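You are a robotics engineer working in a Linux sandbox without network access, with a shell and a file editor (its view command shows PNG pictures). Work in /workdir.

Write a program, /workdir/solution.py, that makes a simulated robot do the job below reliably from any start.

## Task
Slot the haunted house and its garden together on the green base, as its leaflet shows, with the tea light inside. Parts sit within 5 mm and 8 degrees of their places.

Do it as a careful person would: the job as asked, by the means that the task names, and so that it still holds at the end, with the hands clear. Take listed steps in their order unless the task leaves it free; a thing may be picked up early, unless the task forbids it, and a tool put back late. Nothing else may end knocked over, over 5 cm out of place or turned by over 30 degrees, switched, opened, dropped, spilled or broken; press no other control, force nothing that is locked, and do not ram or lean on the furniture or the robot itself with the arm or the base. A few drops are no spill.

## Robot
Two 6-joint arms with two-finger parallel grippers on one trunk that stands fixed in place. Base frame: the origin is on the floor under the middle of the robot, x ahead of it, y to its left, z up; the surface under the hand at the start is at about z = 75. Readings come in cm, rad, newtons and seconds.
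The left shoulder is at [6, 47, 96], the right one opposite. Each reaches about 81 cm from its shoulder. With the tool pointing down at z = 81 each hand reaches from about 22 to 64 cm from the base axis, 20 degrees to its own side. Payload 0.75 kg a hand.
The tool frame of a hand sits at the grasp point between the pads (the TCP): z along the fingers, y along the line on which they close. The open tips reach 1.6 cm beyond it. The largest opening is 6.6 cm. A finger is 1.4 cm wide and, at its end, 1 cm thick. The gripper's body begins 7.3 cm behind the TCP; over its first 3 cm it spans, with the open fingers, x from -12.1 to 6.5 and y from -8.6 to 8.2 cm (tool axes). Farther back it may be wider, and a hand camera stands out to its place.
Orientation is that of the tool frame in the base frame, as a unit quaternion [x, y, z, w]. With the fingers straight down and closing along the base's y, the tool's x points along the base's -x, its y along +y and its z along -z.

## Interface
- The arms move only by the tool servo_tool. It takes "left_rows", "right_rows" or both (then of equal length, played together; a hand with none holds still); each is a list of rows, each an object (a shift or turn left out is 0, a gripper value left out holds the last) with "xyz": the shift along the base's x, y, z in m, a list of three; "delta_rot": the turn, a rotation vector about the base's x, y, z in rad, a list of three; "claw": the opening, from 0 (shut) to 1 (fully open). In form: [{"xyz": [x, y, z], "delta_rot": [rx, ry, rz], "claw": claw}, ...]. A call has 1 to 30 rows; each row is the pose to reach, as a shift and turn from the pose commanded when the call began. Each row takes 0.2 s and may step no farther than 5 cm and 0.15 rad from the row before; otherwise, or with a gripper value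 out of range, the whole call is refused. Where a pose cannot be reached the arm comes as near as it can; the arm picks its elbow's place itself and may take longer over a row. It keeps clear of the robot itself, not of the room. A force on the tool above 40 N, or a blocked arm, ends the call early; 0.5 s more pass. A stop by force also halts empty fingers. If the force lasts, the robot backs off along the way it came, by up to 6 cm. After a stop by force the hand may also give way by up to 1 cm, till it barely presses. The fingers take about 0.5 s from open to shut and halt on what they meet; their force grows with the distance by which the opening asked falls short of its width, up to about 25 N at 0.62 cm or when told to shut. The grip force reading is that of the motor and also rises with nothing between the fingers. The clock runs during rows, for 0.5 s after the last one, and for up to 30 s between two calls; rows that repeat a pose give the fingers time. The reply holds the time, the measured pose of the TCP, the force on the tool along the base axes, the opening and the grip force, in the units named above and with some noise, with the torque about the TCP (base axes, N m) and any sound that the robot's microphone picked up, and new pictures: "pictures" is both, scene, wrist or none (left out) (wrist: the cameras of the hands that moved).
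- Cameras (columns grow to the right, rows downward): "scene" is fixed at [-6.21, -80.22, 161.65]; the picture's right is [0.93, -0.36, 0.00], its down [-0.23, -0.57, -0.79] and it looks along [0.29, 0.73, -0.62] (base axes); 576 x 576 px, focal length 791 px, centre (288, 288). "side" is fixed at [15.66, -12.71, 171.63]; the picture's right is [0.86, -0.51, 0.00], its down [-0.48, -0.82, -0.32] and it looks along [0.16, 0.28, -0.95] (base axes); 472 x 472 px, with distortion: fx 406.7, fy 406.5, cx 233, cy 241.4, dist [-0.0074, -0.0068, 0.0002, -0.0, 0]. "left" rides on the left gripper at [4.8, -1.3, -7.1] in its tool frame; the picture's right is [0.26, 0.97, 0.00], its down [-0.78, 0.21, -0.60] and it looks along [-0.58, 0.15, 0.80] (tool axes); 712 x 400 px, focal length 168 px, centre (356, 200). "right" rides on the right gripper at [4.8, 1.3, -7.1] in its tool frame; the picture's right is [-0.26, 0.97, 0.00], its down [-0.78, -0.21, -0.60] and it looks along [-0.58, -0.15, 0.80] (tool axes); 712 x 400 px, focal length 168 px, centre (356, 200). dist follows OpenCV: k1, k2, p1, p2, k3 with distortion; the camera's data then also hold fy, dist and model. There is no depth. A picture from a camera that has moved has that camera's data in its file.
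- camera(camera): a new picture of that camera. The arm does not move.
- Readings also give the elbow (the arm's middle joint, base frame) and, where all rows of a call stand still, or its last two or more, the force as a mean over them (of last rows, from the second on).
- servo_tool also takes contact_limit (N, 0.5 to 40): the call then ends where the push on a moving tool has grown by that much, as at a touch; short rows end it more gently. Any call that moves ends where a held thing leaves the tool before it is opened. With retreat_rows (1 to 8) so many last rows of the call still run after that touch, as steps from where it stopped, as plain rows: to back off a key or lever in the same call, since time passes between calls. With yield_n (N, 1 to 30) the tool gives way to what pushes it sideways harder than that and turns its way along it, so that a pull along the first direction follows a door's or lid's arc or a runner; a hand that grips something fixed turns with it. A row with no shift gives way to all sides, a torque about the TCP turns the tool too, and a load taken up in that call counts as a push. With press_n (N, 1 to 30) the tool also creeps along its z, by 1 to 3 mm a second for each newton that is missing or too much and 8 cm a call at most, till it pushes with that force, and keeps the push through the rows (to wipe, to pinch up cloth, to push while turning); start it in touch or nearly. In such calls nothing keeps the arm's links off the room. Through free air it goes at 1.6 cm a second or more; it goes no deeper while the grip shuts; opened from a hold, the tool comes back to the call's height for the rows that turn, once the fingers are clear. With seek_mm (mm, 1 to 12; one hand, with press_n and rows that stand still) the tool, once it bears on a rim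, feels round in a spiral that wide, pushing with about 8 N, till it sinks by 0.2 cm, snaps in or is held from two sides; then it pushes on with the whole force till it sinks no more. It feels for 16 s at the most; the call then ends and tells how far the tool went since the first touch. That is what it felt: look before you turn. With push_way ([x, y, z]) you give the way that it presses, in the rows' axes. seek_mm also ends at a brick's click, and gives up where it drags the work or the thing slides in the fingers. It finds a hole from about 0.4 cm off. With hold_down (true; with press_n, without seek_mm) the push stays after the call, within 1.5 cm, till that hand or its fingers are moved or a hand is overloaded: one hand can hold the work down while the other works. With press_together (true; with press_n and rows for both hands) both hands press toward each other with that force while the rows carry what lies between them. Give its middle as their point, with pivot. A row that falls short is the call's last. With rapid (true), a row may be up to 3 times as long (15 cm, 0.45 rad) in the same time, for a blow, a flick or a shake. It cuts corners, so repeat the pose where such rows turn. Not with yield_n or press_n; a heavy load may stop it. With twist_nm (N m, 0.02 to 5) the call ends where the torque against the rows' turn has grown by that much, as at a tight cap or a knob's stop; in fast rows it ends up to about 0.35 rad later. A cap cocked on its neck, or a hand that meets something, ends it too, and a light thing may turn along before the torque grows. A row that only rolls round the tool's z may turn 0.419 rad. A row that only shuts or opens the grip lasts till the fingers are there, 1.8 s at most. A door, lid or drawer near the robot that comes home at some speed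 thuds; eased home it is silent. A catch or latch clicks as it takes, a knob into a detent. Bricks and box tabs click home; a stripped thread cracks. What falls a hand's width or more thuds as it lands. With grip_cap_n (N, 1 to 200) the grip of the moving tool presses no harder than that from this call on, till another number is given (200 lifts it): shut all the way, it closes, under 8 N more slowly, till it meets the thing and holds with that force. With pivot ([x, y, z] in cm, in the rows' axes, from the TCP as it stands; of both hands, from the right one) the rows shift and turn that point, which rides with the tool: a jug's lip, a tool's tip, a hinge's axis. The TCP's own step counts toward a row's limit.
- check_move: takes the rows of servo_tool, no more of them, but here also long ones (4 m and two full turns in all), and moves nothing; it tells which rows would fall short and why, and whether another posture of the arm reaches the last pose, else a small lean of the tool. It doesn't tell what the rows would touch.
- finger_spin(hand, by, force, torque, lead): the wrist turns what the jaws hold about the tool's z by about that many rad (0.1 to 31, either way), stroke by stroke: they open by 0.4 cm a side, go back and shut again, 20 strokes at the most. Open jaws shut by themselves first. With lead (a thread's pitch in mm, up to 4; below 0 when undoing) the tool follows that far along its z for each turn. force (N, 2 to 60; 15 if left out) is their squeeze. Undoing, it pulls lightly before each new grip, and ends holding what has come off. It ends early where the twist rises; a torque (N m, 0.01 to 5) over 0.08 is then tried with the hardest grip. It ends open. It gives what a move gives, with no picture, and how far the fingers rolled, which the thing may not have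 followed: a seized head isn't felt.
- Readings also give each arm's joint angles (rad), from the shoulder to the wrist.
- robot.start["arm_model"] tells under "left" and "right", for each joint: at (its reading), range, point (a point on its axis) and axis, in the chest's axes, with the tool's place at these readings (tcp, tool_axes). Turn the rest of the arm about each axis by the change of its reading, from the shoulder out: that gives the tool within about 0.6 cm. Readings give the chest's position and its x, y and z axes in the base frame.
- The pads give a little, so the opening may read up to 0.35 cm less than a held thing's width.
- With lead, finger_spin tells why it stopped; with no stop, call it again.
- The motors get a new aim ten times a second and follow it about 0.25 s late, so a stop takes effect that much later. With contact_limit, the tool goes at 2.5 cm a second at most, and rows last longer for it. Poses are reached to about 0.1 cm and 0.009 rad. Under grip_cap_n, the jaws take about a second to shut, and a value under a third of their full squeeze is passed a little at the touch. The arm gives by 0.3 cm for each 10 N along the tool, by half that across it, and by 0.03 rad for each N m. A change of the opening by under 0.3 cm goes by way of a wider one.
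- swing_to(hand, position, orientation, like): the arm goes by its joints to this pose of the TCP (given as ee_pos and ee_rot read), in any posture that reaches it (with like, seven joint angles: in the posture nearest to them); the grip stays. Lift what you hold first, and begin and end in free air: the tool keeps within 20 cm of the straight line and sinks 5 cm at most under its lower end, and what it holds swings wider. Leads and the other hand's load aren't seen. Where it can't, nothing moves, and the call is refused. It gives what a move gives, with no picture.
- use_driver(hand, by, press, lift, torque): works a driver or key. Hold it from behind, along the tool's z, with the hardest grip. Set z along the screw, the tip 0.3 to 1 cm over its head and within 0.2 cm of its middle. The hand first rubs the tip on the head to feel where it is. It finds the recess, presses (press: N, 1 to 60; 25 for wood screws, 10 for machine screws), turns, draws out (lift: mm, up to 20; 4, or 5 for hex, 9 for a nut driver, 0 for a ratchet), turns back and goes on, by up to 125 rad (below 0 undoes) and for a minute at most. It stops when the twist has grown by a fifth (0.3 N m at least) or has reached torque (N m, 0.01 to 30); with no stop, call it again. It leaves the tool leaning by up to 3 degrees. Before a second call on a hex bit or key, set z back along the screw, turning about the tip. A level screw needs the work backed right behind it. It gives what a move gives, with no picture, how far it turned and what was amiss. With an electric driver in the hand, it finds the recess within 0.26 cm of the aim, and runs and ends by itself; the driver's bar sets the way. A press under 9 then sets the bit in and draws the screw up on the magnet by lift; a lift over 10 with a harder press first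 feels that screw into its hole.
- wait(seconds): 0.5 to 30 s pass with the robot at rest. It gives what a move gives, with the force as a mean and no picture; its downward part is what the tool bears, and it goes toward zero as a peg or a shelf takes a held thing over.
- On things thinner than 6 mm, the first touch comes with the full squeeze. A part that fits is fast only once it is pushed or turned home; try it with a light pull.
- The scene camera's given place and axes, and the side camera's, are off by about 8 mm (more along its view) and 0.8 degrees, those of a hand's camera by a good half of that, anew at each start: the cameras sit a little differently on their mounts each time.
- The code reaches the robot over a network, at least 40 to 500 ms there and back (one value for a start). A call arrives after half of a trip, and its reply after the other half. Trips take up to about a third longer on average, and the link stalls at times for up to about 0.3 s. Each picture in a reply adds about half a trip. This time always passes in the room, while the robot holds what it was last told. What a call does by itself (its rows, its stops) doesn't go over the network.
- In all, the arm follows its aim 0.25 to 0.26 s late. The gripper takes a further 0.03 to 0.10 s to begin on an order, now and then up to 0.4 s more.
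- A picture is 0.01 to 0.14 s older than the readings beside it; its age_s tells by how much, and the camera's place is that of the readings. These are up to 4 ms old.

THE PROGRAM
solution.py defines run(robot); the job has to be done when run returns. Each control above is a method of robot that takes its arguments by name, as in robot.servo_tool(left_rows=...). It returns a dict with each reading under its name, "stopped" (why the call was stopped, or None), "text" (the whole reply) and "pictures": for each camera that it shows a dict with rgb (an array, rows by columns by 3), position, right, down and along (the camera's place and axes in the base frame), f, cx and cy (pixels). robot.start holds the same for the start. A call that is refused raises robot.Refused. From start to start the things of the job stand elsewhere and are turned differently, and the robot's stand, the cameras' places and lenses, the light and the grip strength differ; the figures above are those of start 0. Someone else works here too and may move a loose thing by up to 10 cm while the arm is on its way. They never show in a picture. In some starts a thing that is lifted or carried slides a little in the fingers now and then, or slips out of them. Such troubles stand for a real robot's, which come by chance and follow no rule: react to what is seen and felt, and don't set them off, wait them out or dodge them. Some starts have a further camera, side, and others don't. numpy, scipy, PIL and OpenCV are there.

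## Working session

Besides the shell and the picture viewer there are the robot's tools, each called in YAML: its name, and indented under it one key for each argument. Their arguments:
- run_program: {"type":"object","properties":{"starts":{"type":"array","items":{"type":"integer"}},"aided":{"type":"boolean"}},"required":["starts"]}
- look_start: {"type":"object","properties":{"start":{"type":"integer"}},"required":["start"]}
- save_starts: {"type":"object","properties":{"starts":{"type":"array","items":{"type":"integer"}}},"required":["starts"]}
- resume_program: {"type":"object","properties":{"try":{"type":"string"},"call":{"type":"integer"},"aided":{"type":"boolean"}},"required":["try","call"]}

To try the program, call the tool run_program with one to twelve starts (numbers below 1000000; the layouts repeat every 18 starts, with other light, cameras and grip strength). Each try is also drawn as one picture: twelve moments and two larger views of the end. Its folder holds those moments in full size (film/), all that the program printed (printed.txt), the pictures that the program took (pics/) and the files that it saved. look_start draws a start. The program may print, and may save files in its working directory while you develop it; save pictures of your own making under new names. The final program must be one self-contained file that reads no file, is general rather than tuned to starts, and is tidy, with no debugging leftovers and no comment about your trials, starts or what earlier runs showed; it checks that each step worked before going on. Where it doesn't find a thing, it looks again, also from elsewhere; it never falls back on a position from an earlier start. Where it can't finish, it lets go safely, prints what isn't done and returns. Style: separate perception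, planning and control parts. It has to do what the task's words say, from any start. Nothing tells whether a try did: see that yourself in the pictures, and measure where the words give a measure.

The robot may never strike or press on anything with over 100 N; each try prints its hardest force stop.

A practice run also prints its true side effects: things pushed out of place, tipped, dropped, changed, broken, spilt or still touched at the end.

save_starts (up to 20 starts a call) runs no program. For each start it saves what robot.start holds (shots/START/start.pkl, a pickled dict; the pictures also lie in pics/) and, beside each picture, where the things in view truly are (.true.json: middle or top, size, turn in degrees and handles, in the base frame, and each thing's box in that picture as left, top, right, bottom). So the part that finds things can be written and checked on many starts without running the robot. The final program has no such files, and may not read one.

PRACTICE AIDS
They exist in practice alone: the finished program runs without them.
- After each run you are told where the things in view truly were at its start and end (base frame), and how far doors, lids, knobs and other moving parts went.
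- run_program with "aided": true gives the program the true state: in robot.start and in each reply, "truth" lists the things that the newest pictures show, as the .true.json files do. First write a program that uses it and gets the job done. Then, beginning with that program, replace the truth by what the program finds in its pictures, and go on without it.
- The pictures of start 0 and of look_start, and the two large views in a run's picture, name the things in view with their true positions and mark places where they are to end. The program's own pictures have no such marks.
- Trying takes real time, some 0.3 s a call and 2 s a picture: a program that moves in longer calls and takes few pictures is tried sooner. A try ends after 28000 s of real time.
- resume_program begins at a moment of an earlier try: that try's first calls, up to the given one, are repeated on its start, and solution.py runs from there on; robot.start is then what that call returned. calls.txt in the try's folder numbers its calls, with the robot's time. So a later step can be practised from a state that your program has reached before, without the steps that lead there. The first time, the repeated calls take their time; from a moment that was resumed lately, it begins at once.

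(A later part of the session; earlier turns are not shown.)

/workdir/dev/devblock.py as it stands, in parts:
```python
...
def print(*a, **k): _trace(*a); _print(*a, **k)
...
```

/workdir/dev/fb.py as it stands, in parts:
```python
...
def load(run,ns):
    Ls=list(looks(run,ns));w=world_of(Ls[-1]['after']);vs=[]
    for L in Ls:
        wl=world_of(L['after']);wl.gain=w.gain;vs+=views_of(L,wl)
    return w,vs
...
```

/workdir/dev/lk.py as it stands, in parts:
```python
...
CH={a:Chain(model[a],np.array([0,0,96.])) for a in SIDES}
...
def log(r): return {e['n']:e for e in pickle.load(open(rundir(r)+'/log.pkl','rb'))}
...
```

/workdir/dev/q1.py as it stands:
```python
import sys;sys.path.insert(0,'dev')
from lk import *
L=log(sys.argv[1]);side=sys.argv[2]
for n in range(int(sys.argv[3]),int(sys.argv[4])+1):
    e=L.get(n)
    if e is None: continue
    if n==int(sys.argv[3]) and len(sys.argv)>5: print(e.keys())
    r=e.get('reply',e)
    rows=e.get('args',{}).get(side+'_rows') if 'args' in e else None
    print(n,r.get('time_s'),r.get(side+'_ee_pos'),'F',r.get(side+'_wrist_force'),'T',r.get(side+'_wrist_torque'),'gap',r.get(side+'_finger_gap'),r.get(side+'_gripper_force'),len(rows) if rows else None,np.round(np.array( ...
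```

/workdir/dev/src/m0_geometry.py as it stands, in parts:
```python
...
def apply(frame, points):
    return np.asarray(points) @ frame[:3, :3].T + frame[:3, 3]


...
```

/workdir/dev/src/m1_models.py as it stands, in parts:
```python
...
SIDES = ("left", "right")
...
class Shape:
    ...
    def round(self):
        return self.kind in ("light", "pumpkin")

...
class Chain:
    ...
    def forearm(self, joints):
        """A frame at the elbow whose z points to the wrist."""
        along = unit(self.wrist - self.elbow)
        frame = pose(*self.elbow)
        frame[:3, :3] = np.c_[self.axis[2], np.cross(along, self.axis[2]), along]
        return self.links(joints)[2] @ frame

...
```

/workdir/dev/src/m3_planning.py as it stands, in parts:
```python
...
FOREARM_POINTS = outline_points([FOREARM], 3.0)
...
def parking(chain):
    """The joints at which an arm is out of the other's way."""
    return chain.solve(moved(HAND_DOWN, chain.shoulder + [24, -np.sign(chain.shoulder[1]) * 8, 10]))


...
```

```bash
cd /workdir; for r in 43 48 54; do echo "#### $r"; grep -nE "^[a-z ]+: |=====|STOP|TEXT|DROP|TRUTH|\] take|\] put| find .* True|grip ->" runs/024_start$r/trace.txt | sed -n '/=====/,$p' | cut -c1-170 | uniq -f2; done
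```

```text
#### 43
39:[27 126s] ===== forked tree 
40:[27 126s] take forked tree right lean 9 pinch [ 0.   -1.75  6.3 ] at [49.31 -9.79 76.5 ] tilt 0 -> base False
45:[34 148s]   grip -> 0.00 gap 0.27 force 32.4
48:[40 159s] DROP forked tree [36.19  0.63 89.66]
49:[41 160s]    TEXT heard: thud
50:[41 160s]   grip -> 2.77 gap 2.78 force 0.1
51:[42 162s]   grip -> 0.00 gap 0.0 force 25.5
52:[43 164s] TRUTH [('forked tree', [36.1, 0.7, 81.9], -85.0, 0), ('tall tree', [49.2, -18.4, 80.9], -90.0, 0)]
53:[43 164s] put forked tree right base False [-7.4 -7.8  0. ]
54:forked tree: it is not in the fingers
78:[74 288s]    find forked tree 2 True None [34.73  0.82 76.79] [ 127.1     3.61 -121.87] tilt 92 5.6s
81:[78 306s]    find forked tree 2 True None [34.7   0.69 76.72] [ 127.41    0.99 -125.81] tilt 91 7.0s
82:[78 306s] take forked tree left lean 46 pinch [-0.35  0.    1.85] at [34.7   0.69 76.72] tilt 91 -> base True
84:[81 325s]    find forked tree 1 True None [34.87  0.71 76.55] [-125.93   -4.01  127.1 ] tilt 89 3.9s
93:[91 349s]   grip -> 0.00 gap 1.64 force 33.0
96:[95 354s] put forked tree left base True [ 4.3 10.   0. ]
119:forked tree: it has turned in the fingers
121:forked tree: no way was found to put it down
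132:[132 448s]    STOP stopped in row 9 (left hand): the force on the tool changed by as much as was asked (hand on the robot's body)
133:[132 448s]    TEXT left hand out of reach, approached as far as the arm can: row 8 (row 8: the arm would meet the robot's body; short by 0.5 cm and 0.0 rad)
135:[133 450s]   grip -> 2.75 gap 2.76 force 0.0
137:[134 453s] ===== gravestone 
138:[134 453s] take gravestone left lean 27 pinch [0. 0. 2.] at [41.   -9.88 76.53] tilt 0 -> base True
144:[143 484s]   grip -> 0.00 gap 0.18 force 33.1
147:[149 498s] DROP gravestone [37.65 14.72 96.66]
148:[150 500s]    TEXT heard: thud
149:[150 500s]   grip -> 2.68 gap 2.67 force 0.2
150:[151 501s]   grip -> 0.00 gap 0.0 force 25.7
151:[152 503s] TRUTH [('plywood gravestone', [35.7, 17.5, 76.6], -179.0, 90)]
152:[152 503s] put gravestone left base True [-2.8 10.   0. ]
153:gravestone: it is not in the fingers
157:[157 517s]    find gravestone 2 True None [35.98 16.18 76.66] [-69.87  69.36  68.92] tilt 90 4.2s
158:[157 517s] take gravestone left lean 39 pinch [-0.31  0.    1.62] at [35.98 16.18 76.66] tilt 90 -> base False
166:[168 548s]   grip -> 0.00 gap 2.65 force 32.9
169:[172 553s] put gravestone left base False [ 4.3 10.   0. ]
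188:[196 608s]   grip -> 3.90 gap 3.9 force 0.1
190:[198 612s] take gravestone left lean 1 pinch [0. 0. 2.] at [41.15 21.58 76.39] tilt 1 -> base True
196:[204 631s]   grip -> 0.00 gap 0.2 force 33.6
199:[208 636s] put gravestone left base True [-2.8 10.   0. ]
218:[230 686s]   grip -> 1.10 gap 1.06 force 0.0
221:[232 689s] ===== moon 
222:[232 689s] take moon right lean 18 pinch [0.  0.  8.6] at [ 53.62 -14.18  76.49] tilt 0 -> base True
227:[239 711s]   grip -> 0.00 gap 0.24 force 33.0
232:[245 724s] DROP moon [45.58  0.67 80.26]
233:[246 726s]   grip -> 2.74 gap 2.74 force 0.0
234:[247 727s]   grip -> 0.00 gap 0.02 force 24.4
235:[248 729s] TRUTH [('plywood moon', [45.6, 0.8, 82.5], -84.0, 0)]
236:[248 729s] put moon right base True [  6.4 -10.3   0. ]
237:moon: it is not in the fingers
251:[267 802s]    find moon 2 True None [24.71 -6.47 75.94] [  1.28 -11.06  -0.25] tilt 11 5.5s
255:[271 820s]    find moon 2 True None [ 24.27 -12.23  75.99] [-13.23   0.73 177.42] tilt 9 5.1s
296:[323 1037s]    find moon 2 True None [24.96 -4.01 76.07] [  4.14 -11.08   0.46] tilt 12 5.1s
302:[330 1070s]    STOP stopped in row 11 (left hand): the arm was blocked (upper arm on something outside); the commanded pose is now
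303:moon: the arm did not get through
359:moon: it was not found
#### 48
37:[24 108s] ===== forked tree 
38:[24 108s] take forked tree left lean 36 pinch [0.  0.  3.4] at [49.26 -4.92 76.46] tilt 0 -> base True
43:[32 126s]   grip -> 0.00 gap 0.27 force 32.8
46:[38 137s] DROP forked tree [46.31 11.56 89.88]
47:[39 138s]    TEXT heard: thud
48:[39 138s]   grip -> 2.77 gap 2.77 force 0.1
49:[40 140s]   grip -> 0.00 gap 0.02 force 25.4
50:[41 141s] TRUTH [('forked tree', [39.0, 9.8, 76.6], 92.0, 90), ('tall tree', [49.2, -13.4, 80.9], -90.0, 0)]
51:[41 141s] put forked tree left base True [ 4.3 10.   0. ]
52:forked tree: it is not in the fingers
59:[50 166s]    find forked tree 2 True None [43.51  9.83 76.58] [ 125.85    1.76 -125.98] tilt 90 6.4s
62:[54 182s]    find forked tree 2 True None [43.61  9.99 76.71] [ 126.05    2.04 -124.92] tilt 90 6.3s
63:[54 182s] take forked tree left lean 46 pinch [-0.35  0.    1.85] at [43.61  9.99 76.71] tilt 90 -> base True
65:[56 196s]    find forked tree 1 True None [43.6   9.87 76.61] [ 124.26    2.83 -128.02] tilt 88 3.8s
74:[66 216s]   grip -> 0.00 gap 1.65 force 32.9
77:[70 220s] put forked tree left base True [ 4.3 10.   0. ]
88:[92 263s]   grip -> 2.75 gap 2.75 force 0.2
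91:[94 267s] ===== tall tree 
92:[94 267s] take tall tree right lean 9 pinch [0.  0.  7.4] at [ 49.2  -13.56  75.42] tilt 0 -> base False
97:[101 288s]   grip -> 0.00 gap 0.29 force 33.1
101:[109 306s] DROP tall tree [32.67  5.94 87.69]
102:[110 307s]    TEXT heard: thud
103:[110 307s]   grip -> 2.79 gap 2.74 force 0.1
104:[111 309s]    TEXT heard: thud, thud
105:[111 309s]   grip -> 0.00 gap 0.01 force 25.8
106:[112 310s] TRUTH [('forked tree', [41.3, 25.4, 80.9], -89.0, 0), ('tall tree', [22.1, 1.4, 5.2], -2.0, 100)]
107:[112 310s] put tall tree right base False [-7.4 -7.8 -1. ]
108:tall tree: it is not in the fingers
163:tall tree: it was not found
165:[182 550s] ===== gravestone 
166:[182 550s] take gravestone left lean 18 pinch [0. 0. 2.] at [40.85 -4.94 76.49] tilt 0 -> base True
171:[190 566s]   grip -> 0.00 gap 0.16 force 32.8
174:[196 578s] DROP gravestone [38.77 13.59 85.99]
175:[197 579s]    TEXT heard: thud
176:[197 579s]   grip -> 2.66 gap 2.69 force 0.0
177:[198 580s]   grip -> 0.00 gap 0.0 force 25.7
178:[199 581s] TRUTH [('plywood gravestone', [38.8, 12.8, 76.6], 142.0, 90)]
179:[199 581s] put gravestone left base True [-2.8 10.   0. ]
180:gravestone: it is not in the fingers
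187:[208 609s]    find gravestone 2 True None [39.79 13.88 76.61] [ 95.02  45.86 -96.88] tilt 89 4.0s
190:[212 620s]    find gravestone 2 True None [39.8  13.84 76.6 ] [ 94.38  46.34 -97.71] tilt 88 4.8s
191:[212 620s] take gravestone left lean 37 pinch [0.31 0.   1.62] at [39.8  13.84 76.6 ] tilt 88 -> base True
197:[222 642s]   grip -> 0.00 gap 2.63 force 32.8
200:[226 646s] put gravestone left base True [-2.8 10.   0. ]
220:[257 698s]   grip -> 3.90 gap 3.92 force 0.1
#### 54
29:[14 76s] ===== forked tree 
30:[14 76s] take forked tree left lean 36 pinch [0.  0.  3.4] at [44.52 -9.12 76.38] tilt 0 -> base True
35:[21 96s]   grip -> 0.00 gap 0.29 force 32.8
38:[28 110s] DROP forked tree [38.59 13.98 91.78]
39:[29 112s]    TEXT heard: thud
40:[29 112s]   grip -> 2.79 gap 2.77 force 0.1
41:[30 113s]   grip -> 0.00 gap 0.0 force 25.7
42:[31 114s] TRUTH [('forked tree', [32.9, 11.4, 76.6], 106.0, 90), ('tall tree', [44.2, -18.4, 80.9], -90.0, 0)]
43:[31 114s] put forked tree left base True [ 4.3 10.  -0. ]
44:forked tree: it is not in the fingers
58:[49 174s]    find forked tree 2 True None [36.98 13.14 76.58] [ 117.27   18.8  -119.59] tilt 89 7.9s
61:[53 189s]    find forked tree 2 True None [37.1  13.24 76.78] [ 119.21   19.1  -118.  ] tilt 91 6.3s
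62:[53 189s] take forked tree left lean 52 pinch [-0.38  0.    1.89] at [37.1  13.24 76.78] tilt 91 -> base False
64:[56 215s]    find forked tree 1 True None [37.13 13.24 76.52] [ 117.69   19.03 -118.91] tilt 90 3.3s
68:[60 224s]    find forked tree 1 True None [36.94 13.14 76.64] [ 118.04   19.   -118.26] tilt 90 3.2s
73:[65 232s]   grip -> 0.00 gap 1.63 force 33.1
76:[69 237s] put forked tree left base False [-7.4  7.8  0. ]
77:[70 243s]    STOP stopped in row 9 (left hand): the held thing left the tool; the commanded pose is now the measured one
78:[70 243s]    TEXT heard: thud
79:forked tree: the arm did not get through
83:[74 250s]    find forked tree 2 True None [41.03 14.86 76.63] [ 113.43   25.92 -114.34] tilt 90 5.8s
84:[74 250s] take forked tree left lean 51 pinch [-0.38  0.    3.19] at [41.03 14.86 76.63] tilt 90 -> base False
86:[76 270s]    find forked tree 1 True None [41.03 14.88 76.61] [ 113.47   26.19 -114.15] tilt 90 3.8s
94:[83 284s]   grip -> 0.00 gap 1.57 force 33.3
97:[87 288s] put forked tree left base False [-7.4  7.8 -0. ]
108:[107 326s]   grip -> 2.70 gap 2.66 force 0.0
110:[109 329s] take forked tree left lean 0 pinch [0.  0.  3.4] at [25.38 16.51 76.42] tilt 0 -> base True
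116:[116 350s]   grip -> 0.00 gap 0.25 force 32.9
119:[120 355s] put forked tree left base True [ 4.3 10.   0. ]
130:[139 389s]   grip -> 1.10 gap 1.16 force 0.1
133:[141 393s] ===== tall tree 
134:[141 393s] take tall tree right lean 9 pinch [0.  0.  7.4] at [ 44.8  -17.77  75.33] tilt 0 -> base False
139:[151 417s]   grip -> 0.00 gap 0.26 force 33.1
142:[156 440s]    STOP stopped in row 7 (right hand): the held thing left the tool; the commanded pose is now the measured one
143:[157 442s] DROP tall tree [31.31 -2.24 84.34]
144:[158 443s]   grip -> 2.50 gap 2.5 force 0.2
145:[159 444s]   grip -> 0.00 gap 0.0 force 25.7
146:[160 445s] TRUTH [('forked tree', [37.4, 18.3, 80.9], 89.0, 0), ('tall tree', [37.3, 0.2, 76.6], -130.0, 90)]
147:[160 445s] put tall tree right base False [-7.4 -7.8 -1. ]
149:tall tree: it is not in the fingers
154:[167 466s]    find tall tree 2 True None [41.69 -2.61 76.51] [-104.18   36.33  105.56] tilt 89 5.2s
155:[167 466s] take tall tree left lean 50 pinch [-0.38  0.    4.29] at [41.69 -2.61 76.51] tilt 89 -> forked tree True
164:[176 488s]   grip -> 0.00 gap 1.45 force 33.1
167:[180 493s] put tall tree left forked tree True [0. 0. 0.]
185:[205 535s]   grip -> 2.55 gap 2.55 force 0.2
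188:[207 539s] ===== ghost 
189:[207 539s] take ghost right lean 0 pinch [0.  0.  3.6] at [ 40.53 -17.45  76.41] tilt 0 -> base True
195:[213 555s]   grip -> 0.00 gap 0.17 force 32.5
198:[219 564s] DROP ghost [36.29 -4.43 91.45]
199:[220 566s]    TEXT heard: thud
200:[220 566s]   grip -> 2.67 gap 2.72 force 0.1
201:[221 567s]   grip -> 0.00 gap 0.0 force 26.3
202:[222 568s] TRUTH [('plywood ghost', [30.5, -12.9, 76.6], 101.0, 90)]
203:[222 568s] put ghost right base True [  1.  -10.3   0. ]
204:ghost: it is not in the fingers
216:[239 623s]    find ghost 2 True None [ 28.69 -12.95  76.57] [-8.15 88.85 10.37] tilt 89 4.6s
219:[244 640s]    find ghost 2 True None [ 28.69 -12.98  76.54] [-9.03 89.5   9.6 ] tilt 90 5.5s
220:[244 640s] take ghost right lean 0 pinch [0.  0.  4.3] at [ 28.69 -12.98  76.54] tilt 90 -> base False
228:[253 668s]   grip -> 0.00 gap 0.0 force 22.7
229:[254 670s]   grip -> 4.60 gap 4.52 force 0.1
230:ghost: the fingers did not shut on it
234:[259 680s]    find ghost 2 True None [22.07 -6.39 75.05] [ 58.27  77.17 -59.31] tilt 91 6.2s
235:[259 680s] take ghost right lean 2 pinch [0.  0.  4.3] at [22.07 -6.39 75.05] tilt 91 -> base False
242:[267 711s]   grip -> 0.00 gap 2.64 force 32.9
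245:[271 716s] put ghost right base False [ 7.87 -8.93  0.45]
246:[272 724s]    STOP stopped in row 8 (right hand): the held thing left the tool; the commanded pose is now the measured one
247:[272 724s]    TEXT heard: thud, thud, thud
248:ghost: the arm did not get through
304:ghost: it was not found
```

```bash
cd /workdir; sed -n '54,82p;96,121p' runs/024_start43/trace.txt | cut -c1-200; sed -n '296,304p' runs/024_start43/trace.txt | cut -c1-300; python3 dev/q1.py 24.43 left 327 331 | cut -c1-250
```

```text
forked tree: it is not in the fingers
[44 166s] search ('forked tree', array([30.94,  2.7 , 76.5 ]))
[44 166s] park right
[47 175s]    look l: base (379, 0.77) 
[49 180s]    look l: base (376, 0.77) 
[49 180s]    find forked tree 2 False  6.4s
[51 191s]    look l: base (463, 0.73) 
[53 196s]    look l: base (556, 0.72) 
[53 196s]    find forked tree 2 False  6.8s
[55 209s]    look r: base (195, 0.83) 
[57 215s]    look r: base (172, 0.82) 
[57 215s]    find forked tree 2 False  5.3s
[59 225s]    look l: base (553, 0.8) 
[61 230s]    look l: base (472, 0.69) 
[61 230s]    find forked tree 2 False  5.6s
[61 230s] park left
[64 247s]    look r: base (291, 0.65) [('r', 'moon', (82, 0.34))]
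[66 254s]    look r: base (323, 0.85) 
[66 254s]    find forked tree 2 False  6.4s
[68 267s]    look r: base (439, 0.76) 
[70 272s]    look r: base (119, 0.72) [('r', 'leaflet', (79, 0.25))]
[70 272s]    find forked tree 2 False  6.2s
[72 282s]    look l: base (592, 0.75) 
[74 288s]    look l: base (294, 0.76) 
[74 288s]    find forked tree 2 True None [34.73  0.82 76.79] [ 127.1     3.61 -121.87] tilt 92 5.6s
[76 300s]    look l: base (373, 0.74) 
[78 306s]    look l: base (315, 0.78) 
[78 306s]    find forked tree 2 True None [34.7   0.69 76.72] [ 127.41    0.99 -125.81] tilt 91 7.0s
[78 306s] take forked tree left lean 46 pinch [-0.35  0.    1.85] at [34.7   0.69 76.72] tilt 91 -> base True
[95 354s] put forked tree left base True [ 4.3 10.   0. ]
[100 374s]    look r: base (374, 0.83) F (143, 0.84) | l: base (120, 0.68) F (274, 0.6)  in base [ 4.27 10.    6.8 ] [1.23 1.2  3.34] tip [-0.09 -0.01  1.5 ] lean 46 True 
[102 380s]     settle 2 calls -> 0.8 [-0.02 -0.15  0.15] [-0.52  0.16  0.29]
[103 382s]    look l: base (202, 0.79) F (268, 0.58)  in base [4.43 9.98 1.27] [-0.06 -0.33 -0.23] tip [-0.09 -0.02  1.54] lean 46 True 
[105 387s]     settle 2 calls -> 0.9 [0.06 0.08 0.05] [ 0.39 -0.38  0.38]
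[106 388s]     dip True asked 0.55 got [-0.15  0.21 -0.52] force [-0.4, -0.2, 2.7]
[106 388s]     settle 0 calls -> 0.5 [0.06 0.03 0.  ] [ 0.02 -0.49  0.51]
[106 388s]   enter -> forked tree e 1.0 aside 0 h 0.92 off [ 0.1 -0. ] F 2.7
[107 390s]   lower forked tree floor None force 8.0: 0.87(9)
[108 391s]    look r: base (343, 0.83) F (91, 0.87) | l: base (206, 0.76) F (284, 0.62)  in base [4.26 9.94 0.88] [-0.44  7.43 -0.86] tip [-0.04 -0.02  1.47] lean 53 True [('l', 'leaflet', (65, 0.32))
[108 391s]   sits -> False h 0.88 [1.   7.49] [-0.04 -0.06  0.88]
[111 397s]    look r: base (360, 0.81) F (100, 0.86) | l: base (194, 0.76) F (270, 0.61)  in base [ 4.38 10.04  2.06] [-0.64  7.21 -0.28] tip [-0.05 -0.02  1.47] lean 53 True 
[112 402s]     settle 1 calls -> 0.5 [ 0.09 -0.04  0.18] [-0.12 -0.37  0.48]
[115 405s]     settle 3 calls -> 0.7 [-0.02  0.08 -0.09] [0.57 1.08 0.41]
[116 406s]    look l: base (178, 0.75) F (256, 0.62)  in base [4.38 9.7  1.55] [-1.3  -1.26 -0.49] tip [-0.03 -0.02  1.49] lean 54 True 
[116 406s]     settle 0 calls -> 0.8 [ 0.    0.12 -0.05] [0.65 0.93 0.49]
[117 409s]     dip True asked 0.65 got [-0.07  0.2  -0.53] force [-0.1, -0.3, 1.9]
[117 409s]     settle 0 calls -> 0.7 [-0.09  0.13  0.  ] [0.89 1.16 0.3 ]
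[117 409s]   enter -> forked tree e 1.0 aside 0 h 1.02 off [-0.05  0.1 ] F 1.9
[119 411s]   lower forked tree floor None force 9.0: 0.66(4) 0.59(8)
[120 412s]    look r: base (328, 0.83) F (79, 0.83) | l: base (189, 0.77) F (252, 0.6)  in base [4.37 9.94 0.6 ] [-2.19  4.5  -0.55] tip [-0.01 -0.01  1.45] lean 60 True 
[120 412s]   sits -> False h 0.60 [0.73 5.04] [ 0.07 -0.06  0.6 ]
[123 419s]    look r: base (369, 0.79) F (90, 0.85) | l: base (166, 0.76) F (254, 0.64)  in base [4.51 9.79 2.32] [-2.56  4.41 -0.26] tip [-0.01 -0.01  1.43] lean 60 True 
forked tree: it has turned in the fingers
[125 425s]    look l: base (43, 0.72) F (230, 0.66)  in base [ 4.55  9.63 10.42] [-3.13  3.11 -0.2 ] tip [-0.06  0.01  1.42] lean 59 True 
forked tree: no way was found to put it down
[323 1037s]    find moon 2 True None [24.96 -4.01 76.07] [  4.14 -11.08   0.46] tilt 12 5.1s
[325 1047s]    look r: base (511, 0.65) [('r', 'moon', (82, 0.01))]
[327 1053s]    look r: base (270, 0.78) [('r', 'moon', (85, 0.08)), ('r', 'forked tree', (72, 0.1))]
[327 1053s]    find moon 2 False  4.0s
[327 1053s]    find moon 2 False  3.6s
[329 1066s]    look l: base (182, 0.84) 
[330 1070s]    STOP stopped in row 11 (left hand): the arm was blocked (upper arm on something outside); the commanded pose is now
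moon: the arm did not get through
[330 1070s] search ('moon', array([24.  , -4.39, 81.03]))
327 1053.0 [37.51, 15.44, 91.47] F [-2.7, 0.5, 0.9] T [-0.01, -0.03, -0.02] gap 6.61 0.1 None  
328 1064.7 [31.03, 34.18, 93.49] F [3.5, -1.6, 0.0] T [0.02, 0.09, -0.05] gap 6.61 0.2 8 [-6.66 19.03  1.84] 
329 1065.8 [31.0, 34.21, 93.47] F [3.4, -2.8, -0.2] T [0.01, 0.09, 0.04] gap 6.61 0.0 1 [0 0 0] 
330 1069.7 [25.02, 37.52, 89.71] F [0.8, 0.9, -3.2] T [-0.01, -0.1, -0.06] gap 6.61 0.0 11 [-7.    2.05 -3.93] stopped in row 11 (left hand): the arm was blocked (upper arm on somet
331 1071.1 [24.98, 37.52, 89.73] F [0.4, 0.8, -2.5] T [0.03, -0.07, 0.0] gap 6.61 0.1 None  
```

```bash
cd /workdir; grep -h "STOP" runs/01[3-6]*/trace.txt runs/02*/trace.txt | sed 's/.*hand): //' | cut -c1-80 | sort | uniq -c; python3 - <<'EOF'
import sys;sys.path.insert(0,'dev')
from lk import *
L=log('24.43')
for n in (328,330,331,332): print(n,L[n]['left_joint angles'],L[n]['left_elbow'],L[n]['left_ee_pos'],L[n]['left_ee_rot'],L[n]['stopped'])
print(CH['left'].limits)
import glob
lo=[]
for d in sorted(glob.glob('runs/01[4-6]*')):
    try: Lg=pickle.load(open(d+'/log.pkl','rb'))
    except Exception: continue
    for s in SIDES:
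        J=np.array([e[s+'_joint angles'] for e in Lg]);E=np.array([e[s+'_elbow'] for e in Lg])
        lo.append((s,J[:,1].min(),E[:,0].min(),J[:,0].min(),J[:,0].max(),J[:,3].max()))
for s in SIDES:
    a=np.array([l[1:] for l in lo if l[0]==s]);print(s,a.min(0),a.max(0));print(np.sort(a[:,0])[:12])
EOF
```

```text
      2 the arm was blocked (upper arm on something outside); the commanded pose is now
      2 the arm was blocked; the commanded pose is now the measured one
      1 the force on the tool changed by as much as was asked (hand on the robot's body)
     24 the force on the tool changed by as much as was asked; the commanded pose now l
     17 the force on the tool changed by as much as was asked; the commanded pose now li
      8 the held thing left the tool; the commanded pose is now the measured one
328 [0.49, -0.152, 0.0, 2.171, -0.024, 1.134, 1.595] [7.05, 46.29, 126.73] [31.03, 34.18, 93.49] [-0.521, 0.854, 0.011, 0.007] None
330 [0.859, -0.485, 0.0, 2.697, -0.616, 0.792, 1.518] [0.37, 53.57, 125.24] [25.02, 37.52, 89.71] [-0.121, 0.963, 0.026, 0.238] stopped in row 11 (left hand): the arm was blocked (upper arm on something outside); the commanded pose is now the measured one
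331 [0.859, -0.483, 0.0, 2.695, -0.609, 0.796, 1.518] [0.37, 53.57, 125.24] [24.98, 37.52, 89.73] [-0.124, 0.963, 0.026, 0.236] None
332 [0.859, -0.483, 0.0, 2.695, -0.609, 0.796, 1.518] [0.37, 53.57, 125.24] [25.0, 37.51, 89.75] [-0.124, 0.963, 0.025, 0.236] None
[[-3.05  3.05]
 [-1.82  1.22]
 [ 0.03  3.11]
 [-3.05  3.05]
 [-1.83  2.2 ]
 [-3.05  3.05]]
left [-0.65 -5.53 -0.32  1.49  2.29] [-0.34  1.56  0.32  2.02  2.71]
[-0.65 -0.56 -0.56 -0.51 -0.51 -0.48 -0.47 -0.46 -0.46 -0.46 -0.44 -0.43]
right [-0.39 -0.67 -0.04  1.51  2.02] [-0.35  1.42  0.32  2.    2.48]
[-0.39 -0.38 -0.38 -0.37 -0.37 -0.37 -0.37 -0.37 -0.37 -0.37 -0.37 -0.37]
```

```bash
cd /workdir; grep "blocked" runs/01[3-6]*/trace.txt runs/02*/trace.txt | cut -c1-170; python3 - <<'EOF'
import sys;sys.path.insert(0,'dev')
from lk import *
import glob
for d in sorted(glob.glob('runs/01[3-6]*'))+sorted(glob.glob('runs/02*')):
    try: Lg=pickle.load(open(d+'/log.pkl','rb'))
    except Exception: continue
    for e in Lg:
        if e['stopped'] and 'blocked' in e['stopped']:
            s='left' if 'left hand' in e['stopped'] else 'right'
            print(d,e['n'],s,e[s+'_joint angles'],e[s+'_elbow'],e[s+'_ee_pos'],e[s+'_wrist_force'],e['stopped'][25:90])
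# other folded postures that were fine
out=[]
for d in sorted(glob.glob('runs/01[3-6]*'))+sorted(glob.glob('runs/02*')):
    try: Lg=pickle.load(open(d+'/log.pkl','rb'))
    except Exception: continue
    for e in Lg:
        for s in SIDES:
            q=e[s+'_joint angles']
            if q[3]>2.45 or q[1]<-0.47: out.append((round(q[3],2),round(q[1],2),round(q[0],2),s,d[5:],bool(e['stopped'])))
for o in sorted(set(out))[::-1][:25]: print(o)
EOF
```

```text
runs/016_start52/trace.txt:[659 1285s]    STOP stopped in row 6 (right hand): the arm was blocked; the commanded pose is now the measured one
runs/016_start52/trace.txt:[675 1322s]    STOP stopped in row 6 (right hand): the arm was blocked; the commanded pose is now the measured one
runs/016_start62/trace.txt:[253 519s]    STOP stopped in row 12 (left hand): the arm was blocked (upper arm on something outside); the commanded pose is now
runs/024_start43/trace.txt:[330 1070s]    STOP stopped in row 11 (left hand): the arm was blocked (upper arm on something outside); the commanded pose is now
runs/014_start26 211 left [1.175, -0.464, 0.0, 2.295, -0.695, 1.115, 1.176] [3.02, 54.44, 125.18] [26.48, 27.65, 102.26] [0.6, 0.4, -2.4] and): the arm was blocked (upper arm on something outside); the c
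runs/014_start28 211 left [1.07, -0.468, 0.0, 2.267, -0.648, 1.162, 1.1] [2.38, 54.33, 125.51] [27.92, 29.95, 102.54] [0.0, 0.1, -2.4] and): the arm was blocked; the commanded pose is now the measured
runs/016_start52 659 right [0.33, 0.857, 0.0, 0.993, 0.801, 1.119, -1.257] [30.93, -38.42, 111.38] [58.97, -15.14, 88.53] [-2.7, 0.8, -2.0] and): the arm was blocked; the commanded pose is now the measured
runs/016_start52 675 right [0.337, 0.864, 0.0, 1.031, 0.888, 1.063, 1.791] [31.17, -37.96, 110.75] [58.95, -14.15, 87.88] [0.4, 3.0, -6.1] and): the arm was blocked; the commanded pose is now the measured
runs/016_start62 253 left [1.173, -0.464, 0.0, 2.293, -0.691, 1.112, 1.162] [2.56, 54.49, 125.49] [26.65, 27.56, 102.22] [-0.7, 1.6, -3.8] and): the arm was blocked (upper arm on something outside); the c
runs/024_start43 330 left [0.859, -0.485, 0.0, 2.697, -0.616, 0.792, 1.518] [0.37, 53.57, 125.24] [25.02, 37.52, 89.71] [0.8, 0.9, -3.2] and): the arm was blocked (upper arm on something outside); the c
(2.71, -0.48, 0.86, 'right', '024_start54', False)
(2.71, -0.48, 0.07, 'left', '014_start37', False)
(2.7, -0.48, 0.86, 'left', '024_start43', True)
(2.69, -0.48, 0.86, 'left', '024_start43', False)
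(2.64, 0.02, 0.73, 'left', '014_start42', False)
(2.64, -0.67, 0.41, 'left', '023_start51', False)
(2.63, 0.02, 0.72, 'left', '015_start60', False)
(2.63, 0.01, 0.72, 'left', '016_start78', False)
(2.63, 0.01, 0.29, 'left', '016_start78', False)
(2.63, 0.01, 0.29, 'left', '015_start60', False)
(2.63, 0.0, 0.29, 'left', '016_start78', False)
(2.63, 0.0, 0.29, 'left', '015_start60', False)
(2.63, -0.06, 0.72, 'left', '014_start42', False)
(2.63, -0.12, 0.11, 'left', '016_start78', True)
(2.63, -0.12, 0.11, 'left', '016_start78', False)
(2.62, 0.01, 0.3, 'left', '015_start49', False)
(2.62, 0.01, 0.3, 'left', '014_start31', False)
(2.62, 0.01, 0.29, 'left', '014_start31', False)
(2.62, 0.01, 0.27, 'left', '015_start39', False)
(2.62, 0.01, 0.27, 'left', '013_start21', False)
(2.62, -0.06, 0.72, 'left', '015_start60', False)
(2.62, -0.07, 0.73, 'left', '016_start78', False)
(2.62, -0.07, 0.73, 'left', '015_start60', False)
(2.62, -0.07, 0.72, 'left', '016_start78', False)
(2.62, -0.07, 0.29, 'left', '016_start78', False)
```

```bash
cd /workdir; python3 - <<'EOF'
import sys;sys.path.insert(0,'dev')
from lk import *
import glob
P={s:[] for s in SIDES}
for d in sorted(glob.glob('runs/01[1-6]*'))+sorted(glob.glob('runs/02*')):
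    try: Lg=pickle.load(open(d+'/log.pkl','rb'))
    except Exception: continue
    for e in Lg:
        for s in SIDES: P[s].append((*e[s+'_elbow'],e[s+'_joint angles'][0],e[s+'_joint angles'][1],bool(e['stopped'] and 'blocked' in e['stopped'] and s in e['stopped']),int(d.split('start')[1])%18))
for s in SIDES:
    A=np.array(P[s]);A=A[np.argsort(-np.abs(A[:,1]))]
    _,i=np.unique(np.round(A[:,[0,1,6]]/[1,1,1]),axis=0,return_index=True);print(s);print(A[np.sort(i)][:22])
EOF
ls runs/016_start62/film | head -3; ls runs/024_start43/pics | grep scene | head
```

```text
left
[[  0.87  59.34 123.16   1.17  -0.65   0.    13.  ]
 [  4.47  58.12 124.35   1.41  -0.57   0.     6.  ]
 [  4.31  57.41 124.34   1.41  -0.56   0.     6.  ]
 [  1.86  56.06 124.81   1.16  -0.53   0.     3.  ]
 [  2.56  54.49 125.49   1.17  -0.46   1.     8.  ]
 [  2.38  54.33 125.51   1.07  -0.47   1.    10.  ]
 [  7.27  53.96 125.91   1.74  -0.43   0.    15.  ]
 [ 16.36  53.93 124.1   -0.56   0.22   0.     6.  ]
 [  2.09  53.82 125.33   1.05  -0.46   0.     3.  ]
 [  4.92  53.64 125.89   1.39  -0.41   0.     8.  ]
 [ 16.65  53.59 124.24  -0.56   0.21   0.     6.  ]
 [  0.37  53.57 125.24   0.86  -0.48   1.     7.  ]
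 [ 16.12  53.49 124.16  -0.56   0.21   0.     6.  ]
 [  2.03  53.01 125.79   0.95  -0.43   0.    12.  ]
 [ -5.53  52.67 123.85   0.46  -0.63   0.    13.  ]
 [ -6.69  52.59 123.46   0.41  -0.67   0.    15.  ]
 [  8.2   52.25 125.97   1.99  -0.38   0.     3.  ]
 [  6.63  51.57 125.91   1.72  -0.35   0.    10.  ]
 [  4.33  51.47 126.24   1.2   -0.35   0.     1.  ]
 [  5.17  51.35 126.     1.42  -0.35   0.     8.  ]
 [  5.37  51.07 126.39   1.4   -0.33   0.     1.  ]
 [  0.17  51.03 125.7    0.59  -0.42   0.     7.  ]]
right
[[  0.37 -53.3  125.39   0.86  -0.48   0.     0.  ]
 [  2.44 -51.55 126.11   0.94  -0.39   0.    10.  ]
 [  4.34 -50.79 126.46   1.08  -0.34   0.     0.  ]
 [  5.36 -50.27 126.58   1.29  -0.3    0.    10.  ]
 [  5.32 -50.05 126.     1.32  -0.3    0.     8.  ]
 [  3.49 -49.81 126.35   0.83  -0.31   0.     0.  ]
 [  3.68 -49.69 126.35   0.83  -0.3    0.     0.  ]
 [  4.93 -49.54 126.6    1.1   -0.28   0.     5.  ]
 [  3.42 -49.45 126.12   0.83  -0.31   0.     0.  ]
 [  3.72 -49.27 126.6    0.83  -0.31   0.     0.  ]
 [  1.1  -49.26 126.08   0.38  -0.37   0.     9.  ]
 [  1.76 -49.18 126.44   0.38  -0.34   0.    13.  ]
 [  0.7  -49.1  125.95   0.35  -0.37   0.     7.  ]
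 [  1.45 -49.09 126.2    0.36  -0.36   0.    13.  ]
 [  1.39 -49.08 125.9    0.35  -0.36   0.     3.  ]
 [  1.46 -49.08 126.39   0.38  -0.35   0.    17.  ]
 [  0.96 -49.06 126.19   0.33  -0.36   0.     5.  ]
 [  0.94 -49.03 126.08   0.33  -0.38   0.     6.  ]
 [  1.12 -49.01 126.17   0.34  -0.36   0.    15.  ]
 [  1.2  -49.01 126.25   0.35  -0.37   0.    10.  ]
 [  1.88 -49.   126.39   0.37  -0.35   0.     8.  ]
 [  1.57 -49.   126.     0.37  -0.36   0.    15.  ]]
00_0s.png
01_81s.png
02_134s.png
000_scene.json
000_scene.png
059_scene.json
059_scene.png
185_scene.json
185_scene.png
287_scene.json
287_scene.png
```

View /workdir/start0/pics/000_scene.png

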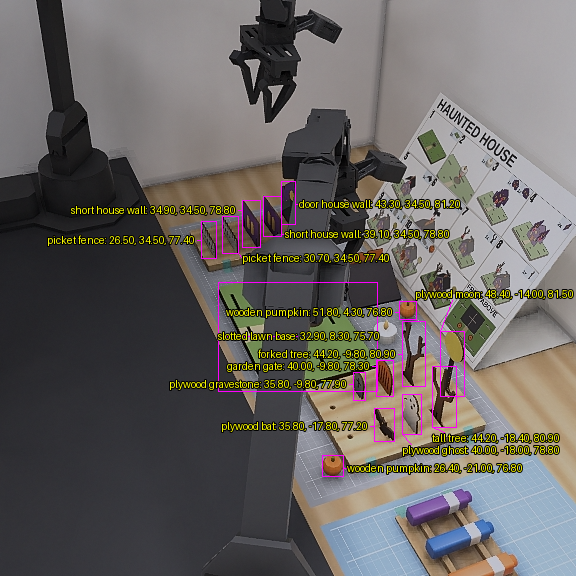

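```bash
cd /workdir; python3 - <<'EOF'
import sys;sys.path.insert(0,'dev')
from lk import *
ch=CH['left']
for q in ([1.175,-0.464,2.295,-0.695,1.115,1.176],[1.07,-0.468,2.267,-0.648,1.162,1.1],[0.859,-0.485,2.697,-0.616,0.792,1.518],[1.39,-0.41,2.3,0,1,0],[0.95,-0.43,2.3,0,1,0],[1.42,-0.35,2.2,0,1,0],[1.72,-0.35,2.2,0,1,0],parking(ch)):
    q=np.array(q);print(q,ch.forearm(q)[:3,3],apply(ch.forearm(q),FOREARM_POINTS)[:,1].max())
EOF
python3 dev/lk.py 24.43 47,49,51,53 2 full
```

```text
[ 1.18 -0.46  2.29 -0.69  1.11  1.18] [  2.88  54.47 125.49] 59.326959017601666
[ 1.07 -0.47  2.27 -0.65  1.16  1.1 ] [  2.05  54.21 125.46] 59.14484325383742
[ 0.86 -0.48  2.7  -0.62  0.79  1.52] [  0.3   53.6  125.31] 59.289939667658786
[ 1.39 -0.41  2.3   0.    1.    0.  ] [  4.83  53.39 125.88] 57.90117680236851
[ 0.95 -0.43  2.3   0.    1.    0.  ] [  1.87  52.77 125.75] 57.9738387478774
[ 1.42 -0.35  2.2   0.    1.    0.  ] [  5.29  51.64 126.22] 55.96896635819495
[ 1.72 -0.35  2.2   0.    1.    0.  ] [  6.7   51.64 126.22] 55.96608002658071
[ 0.32 -0.35  1.93  0.    1.56  0.32] [  1.54  48.48 126.22] 52.75886239595677
```

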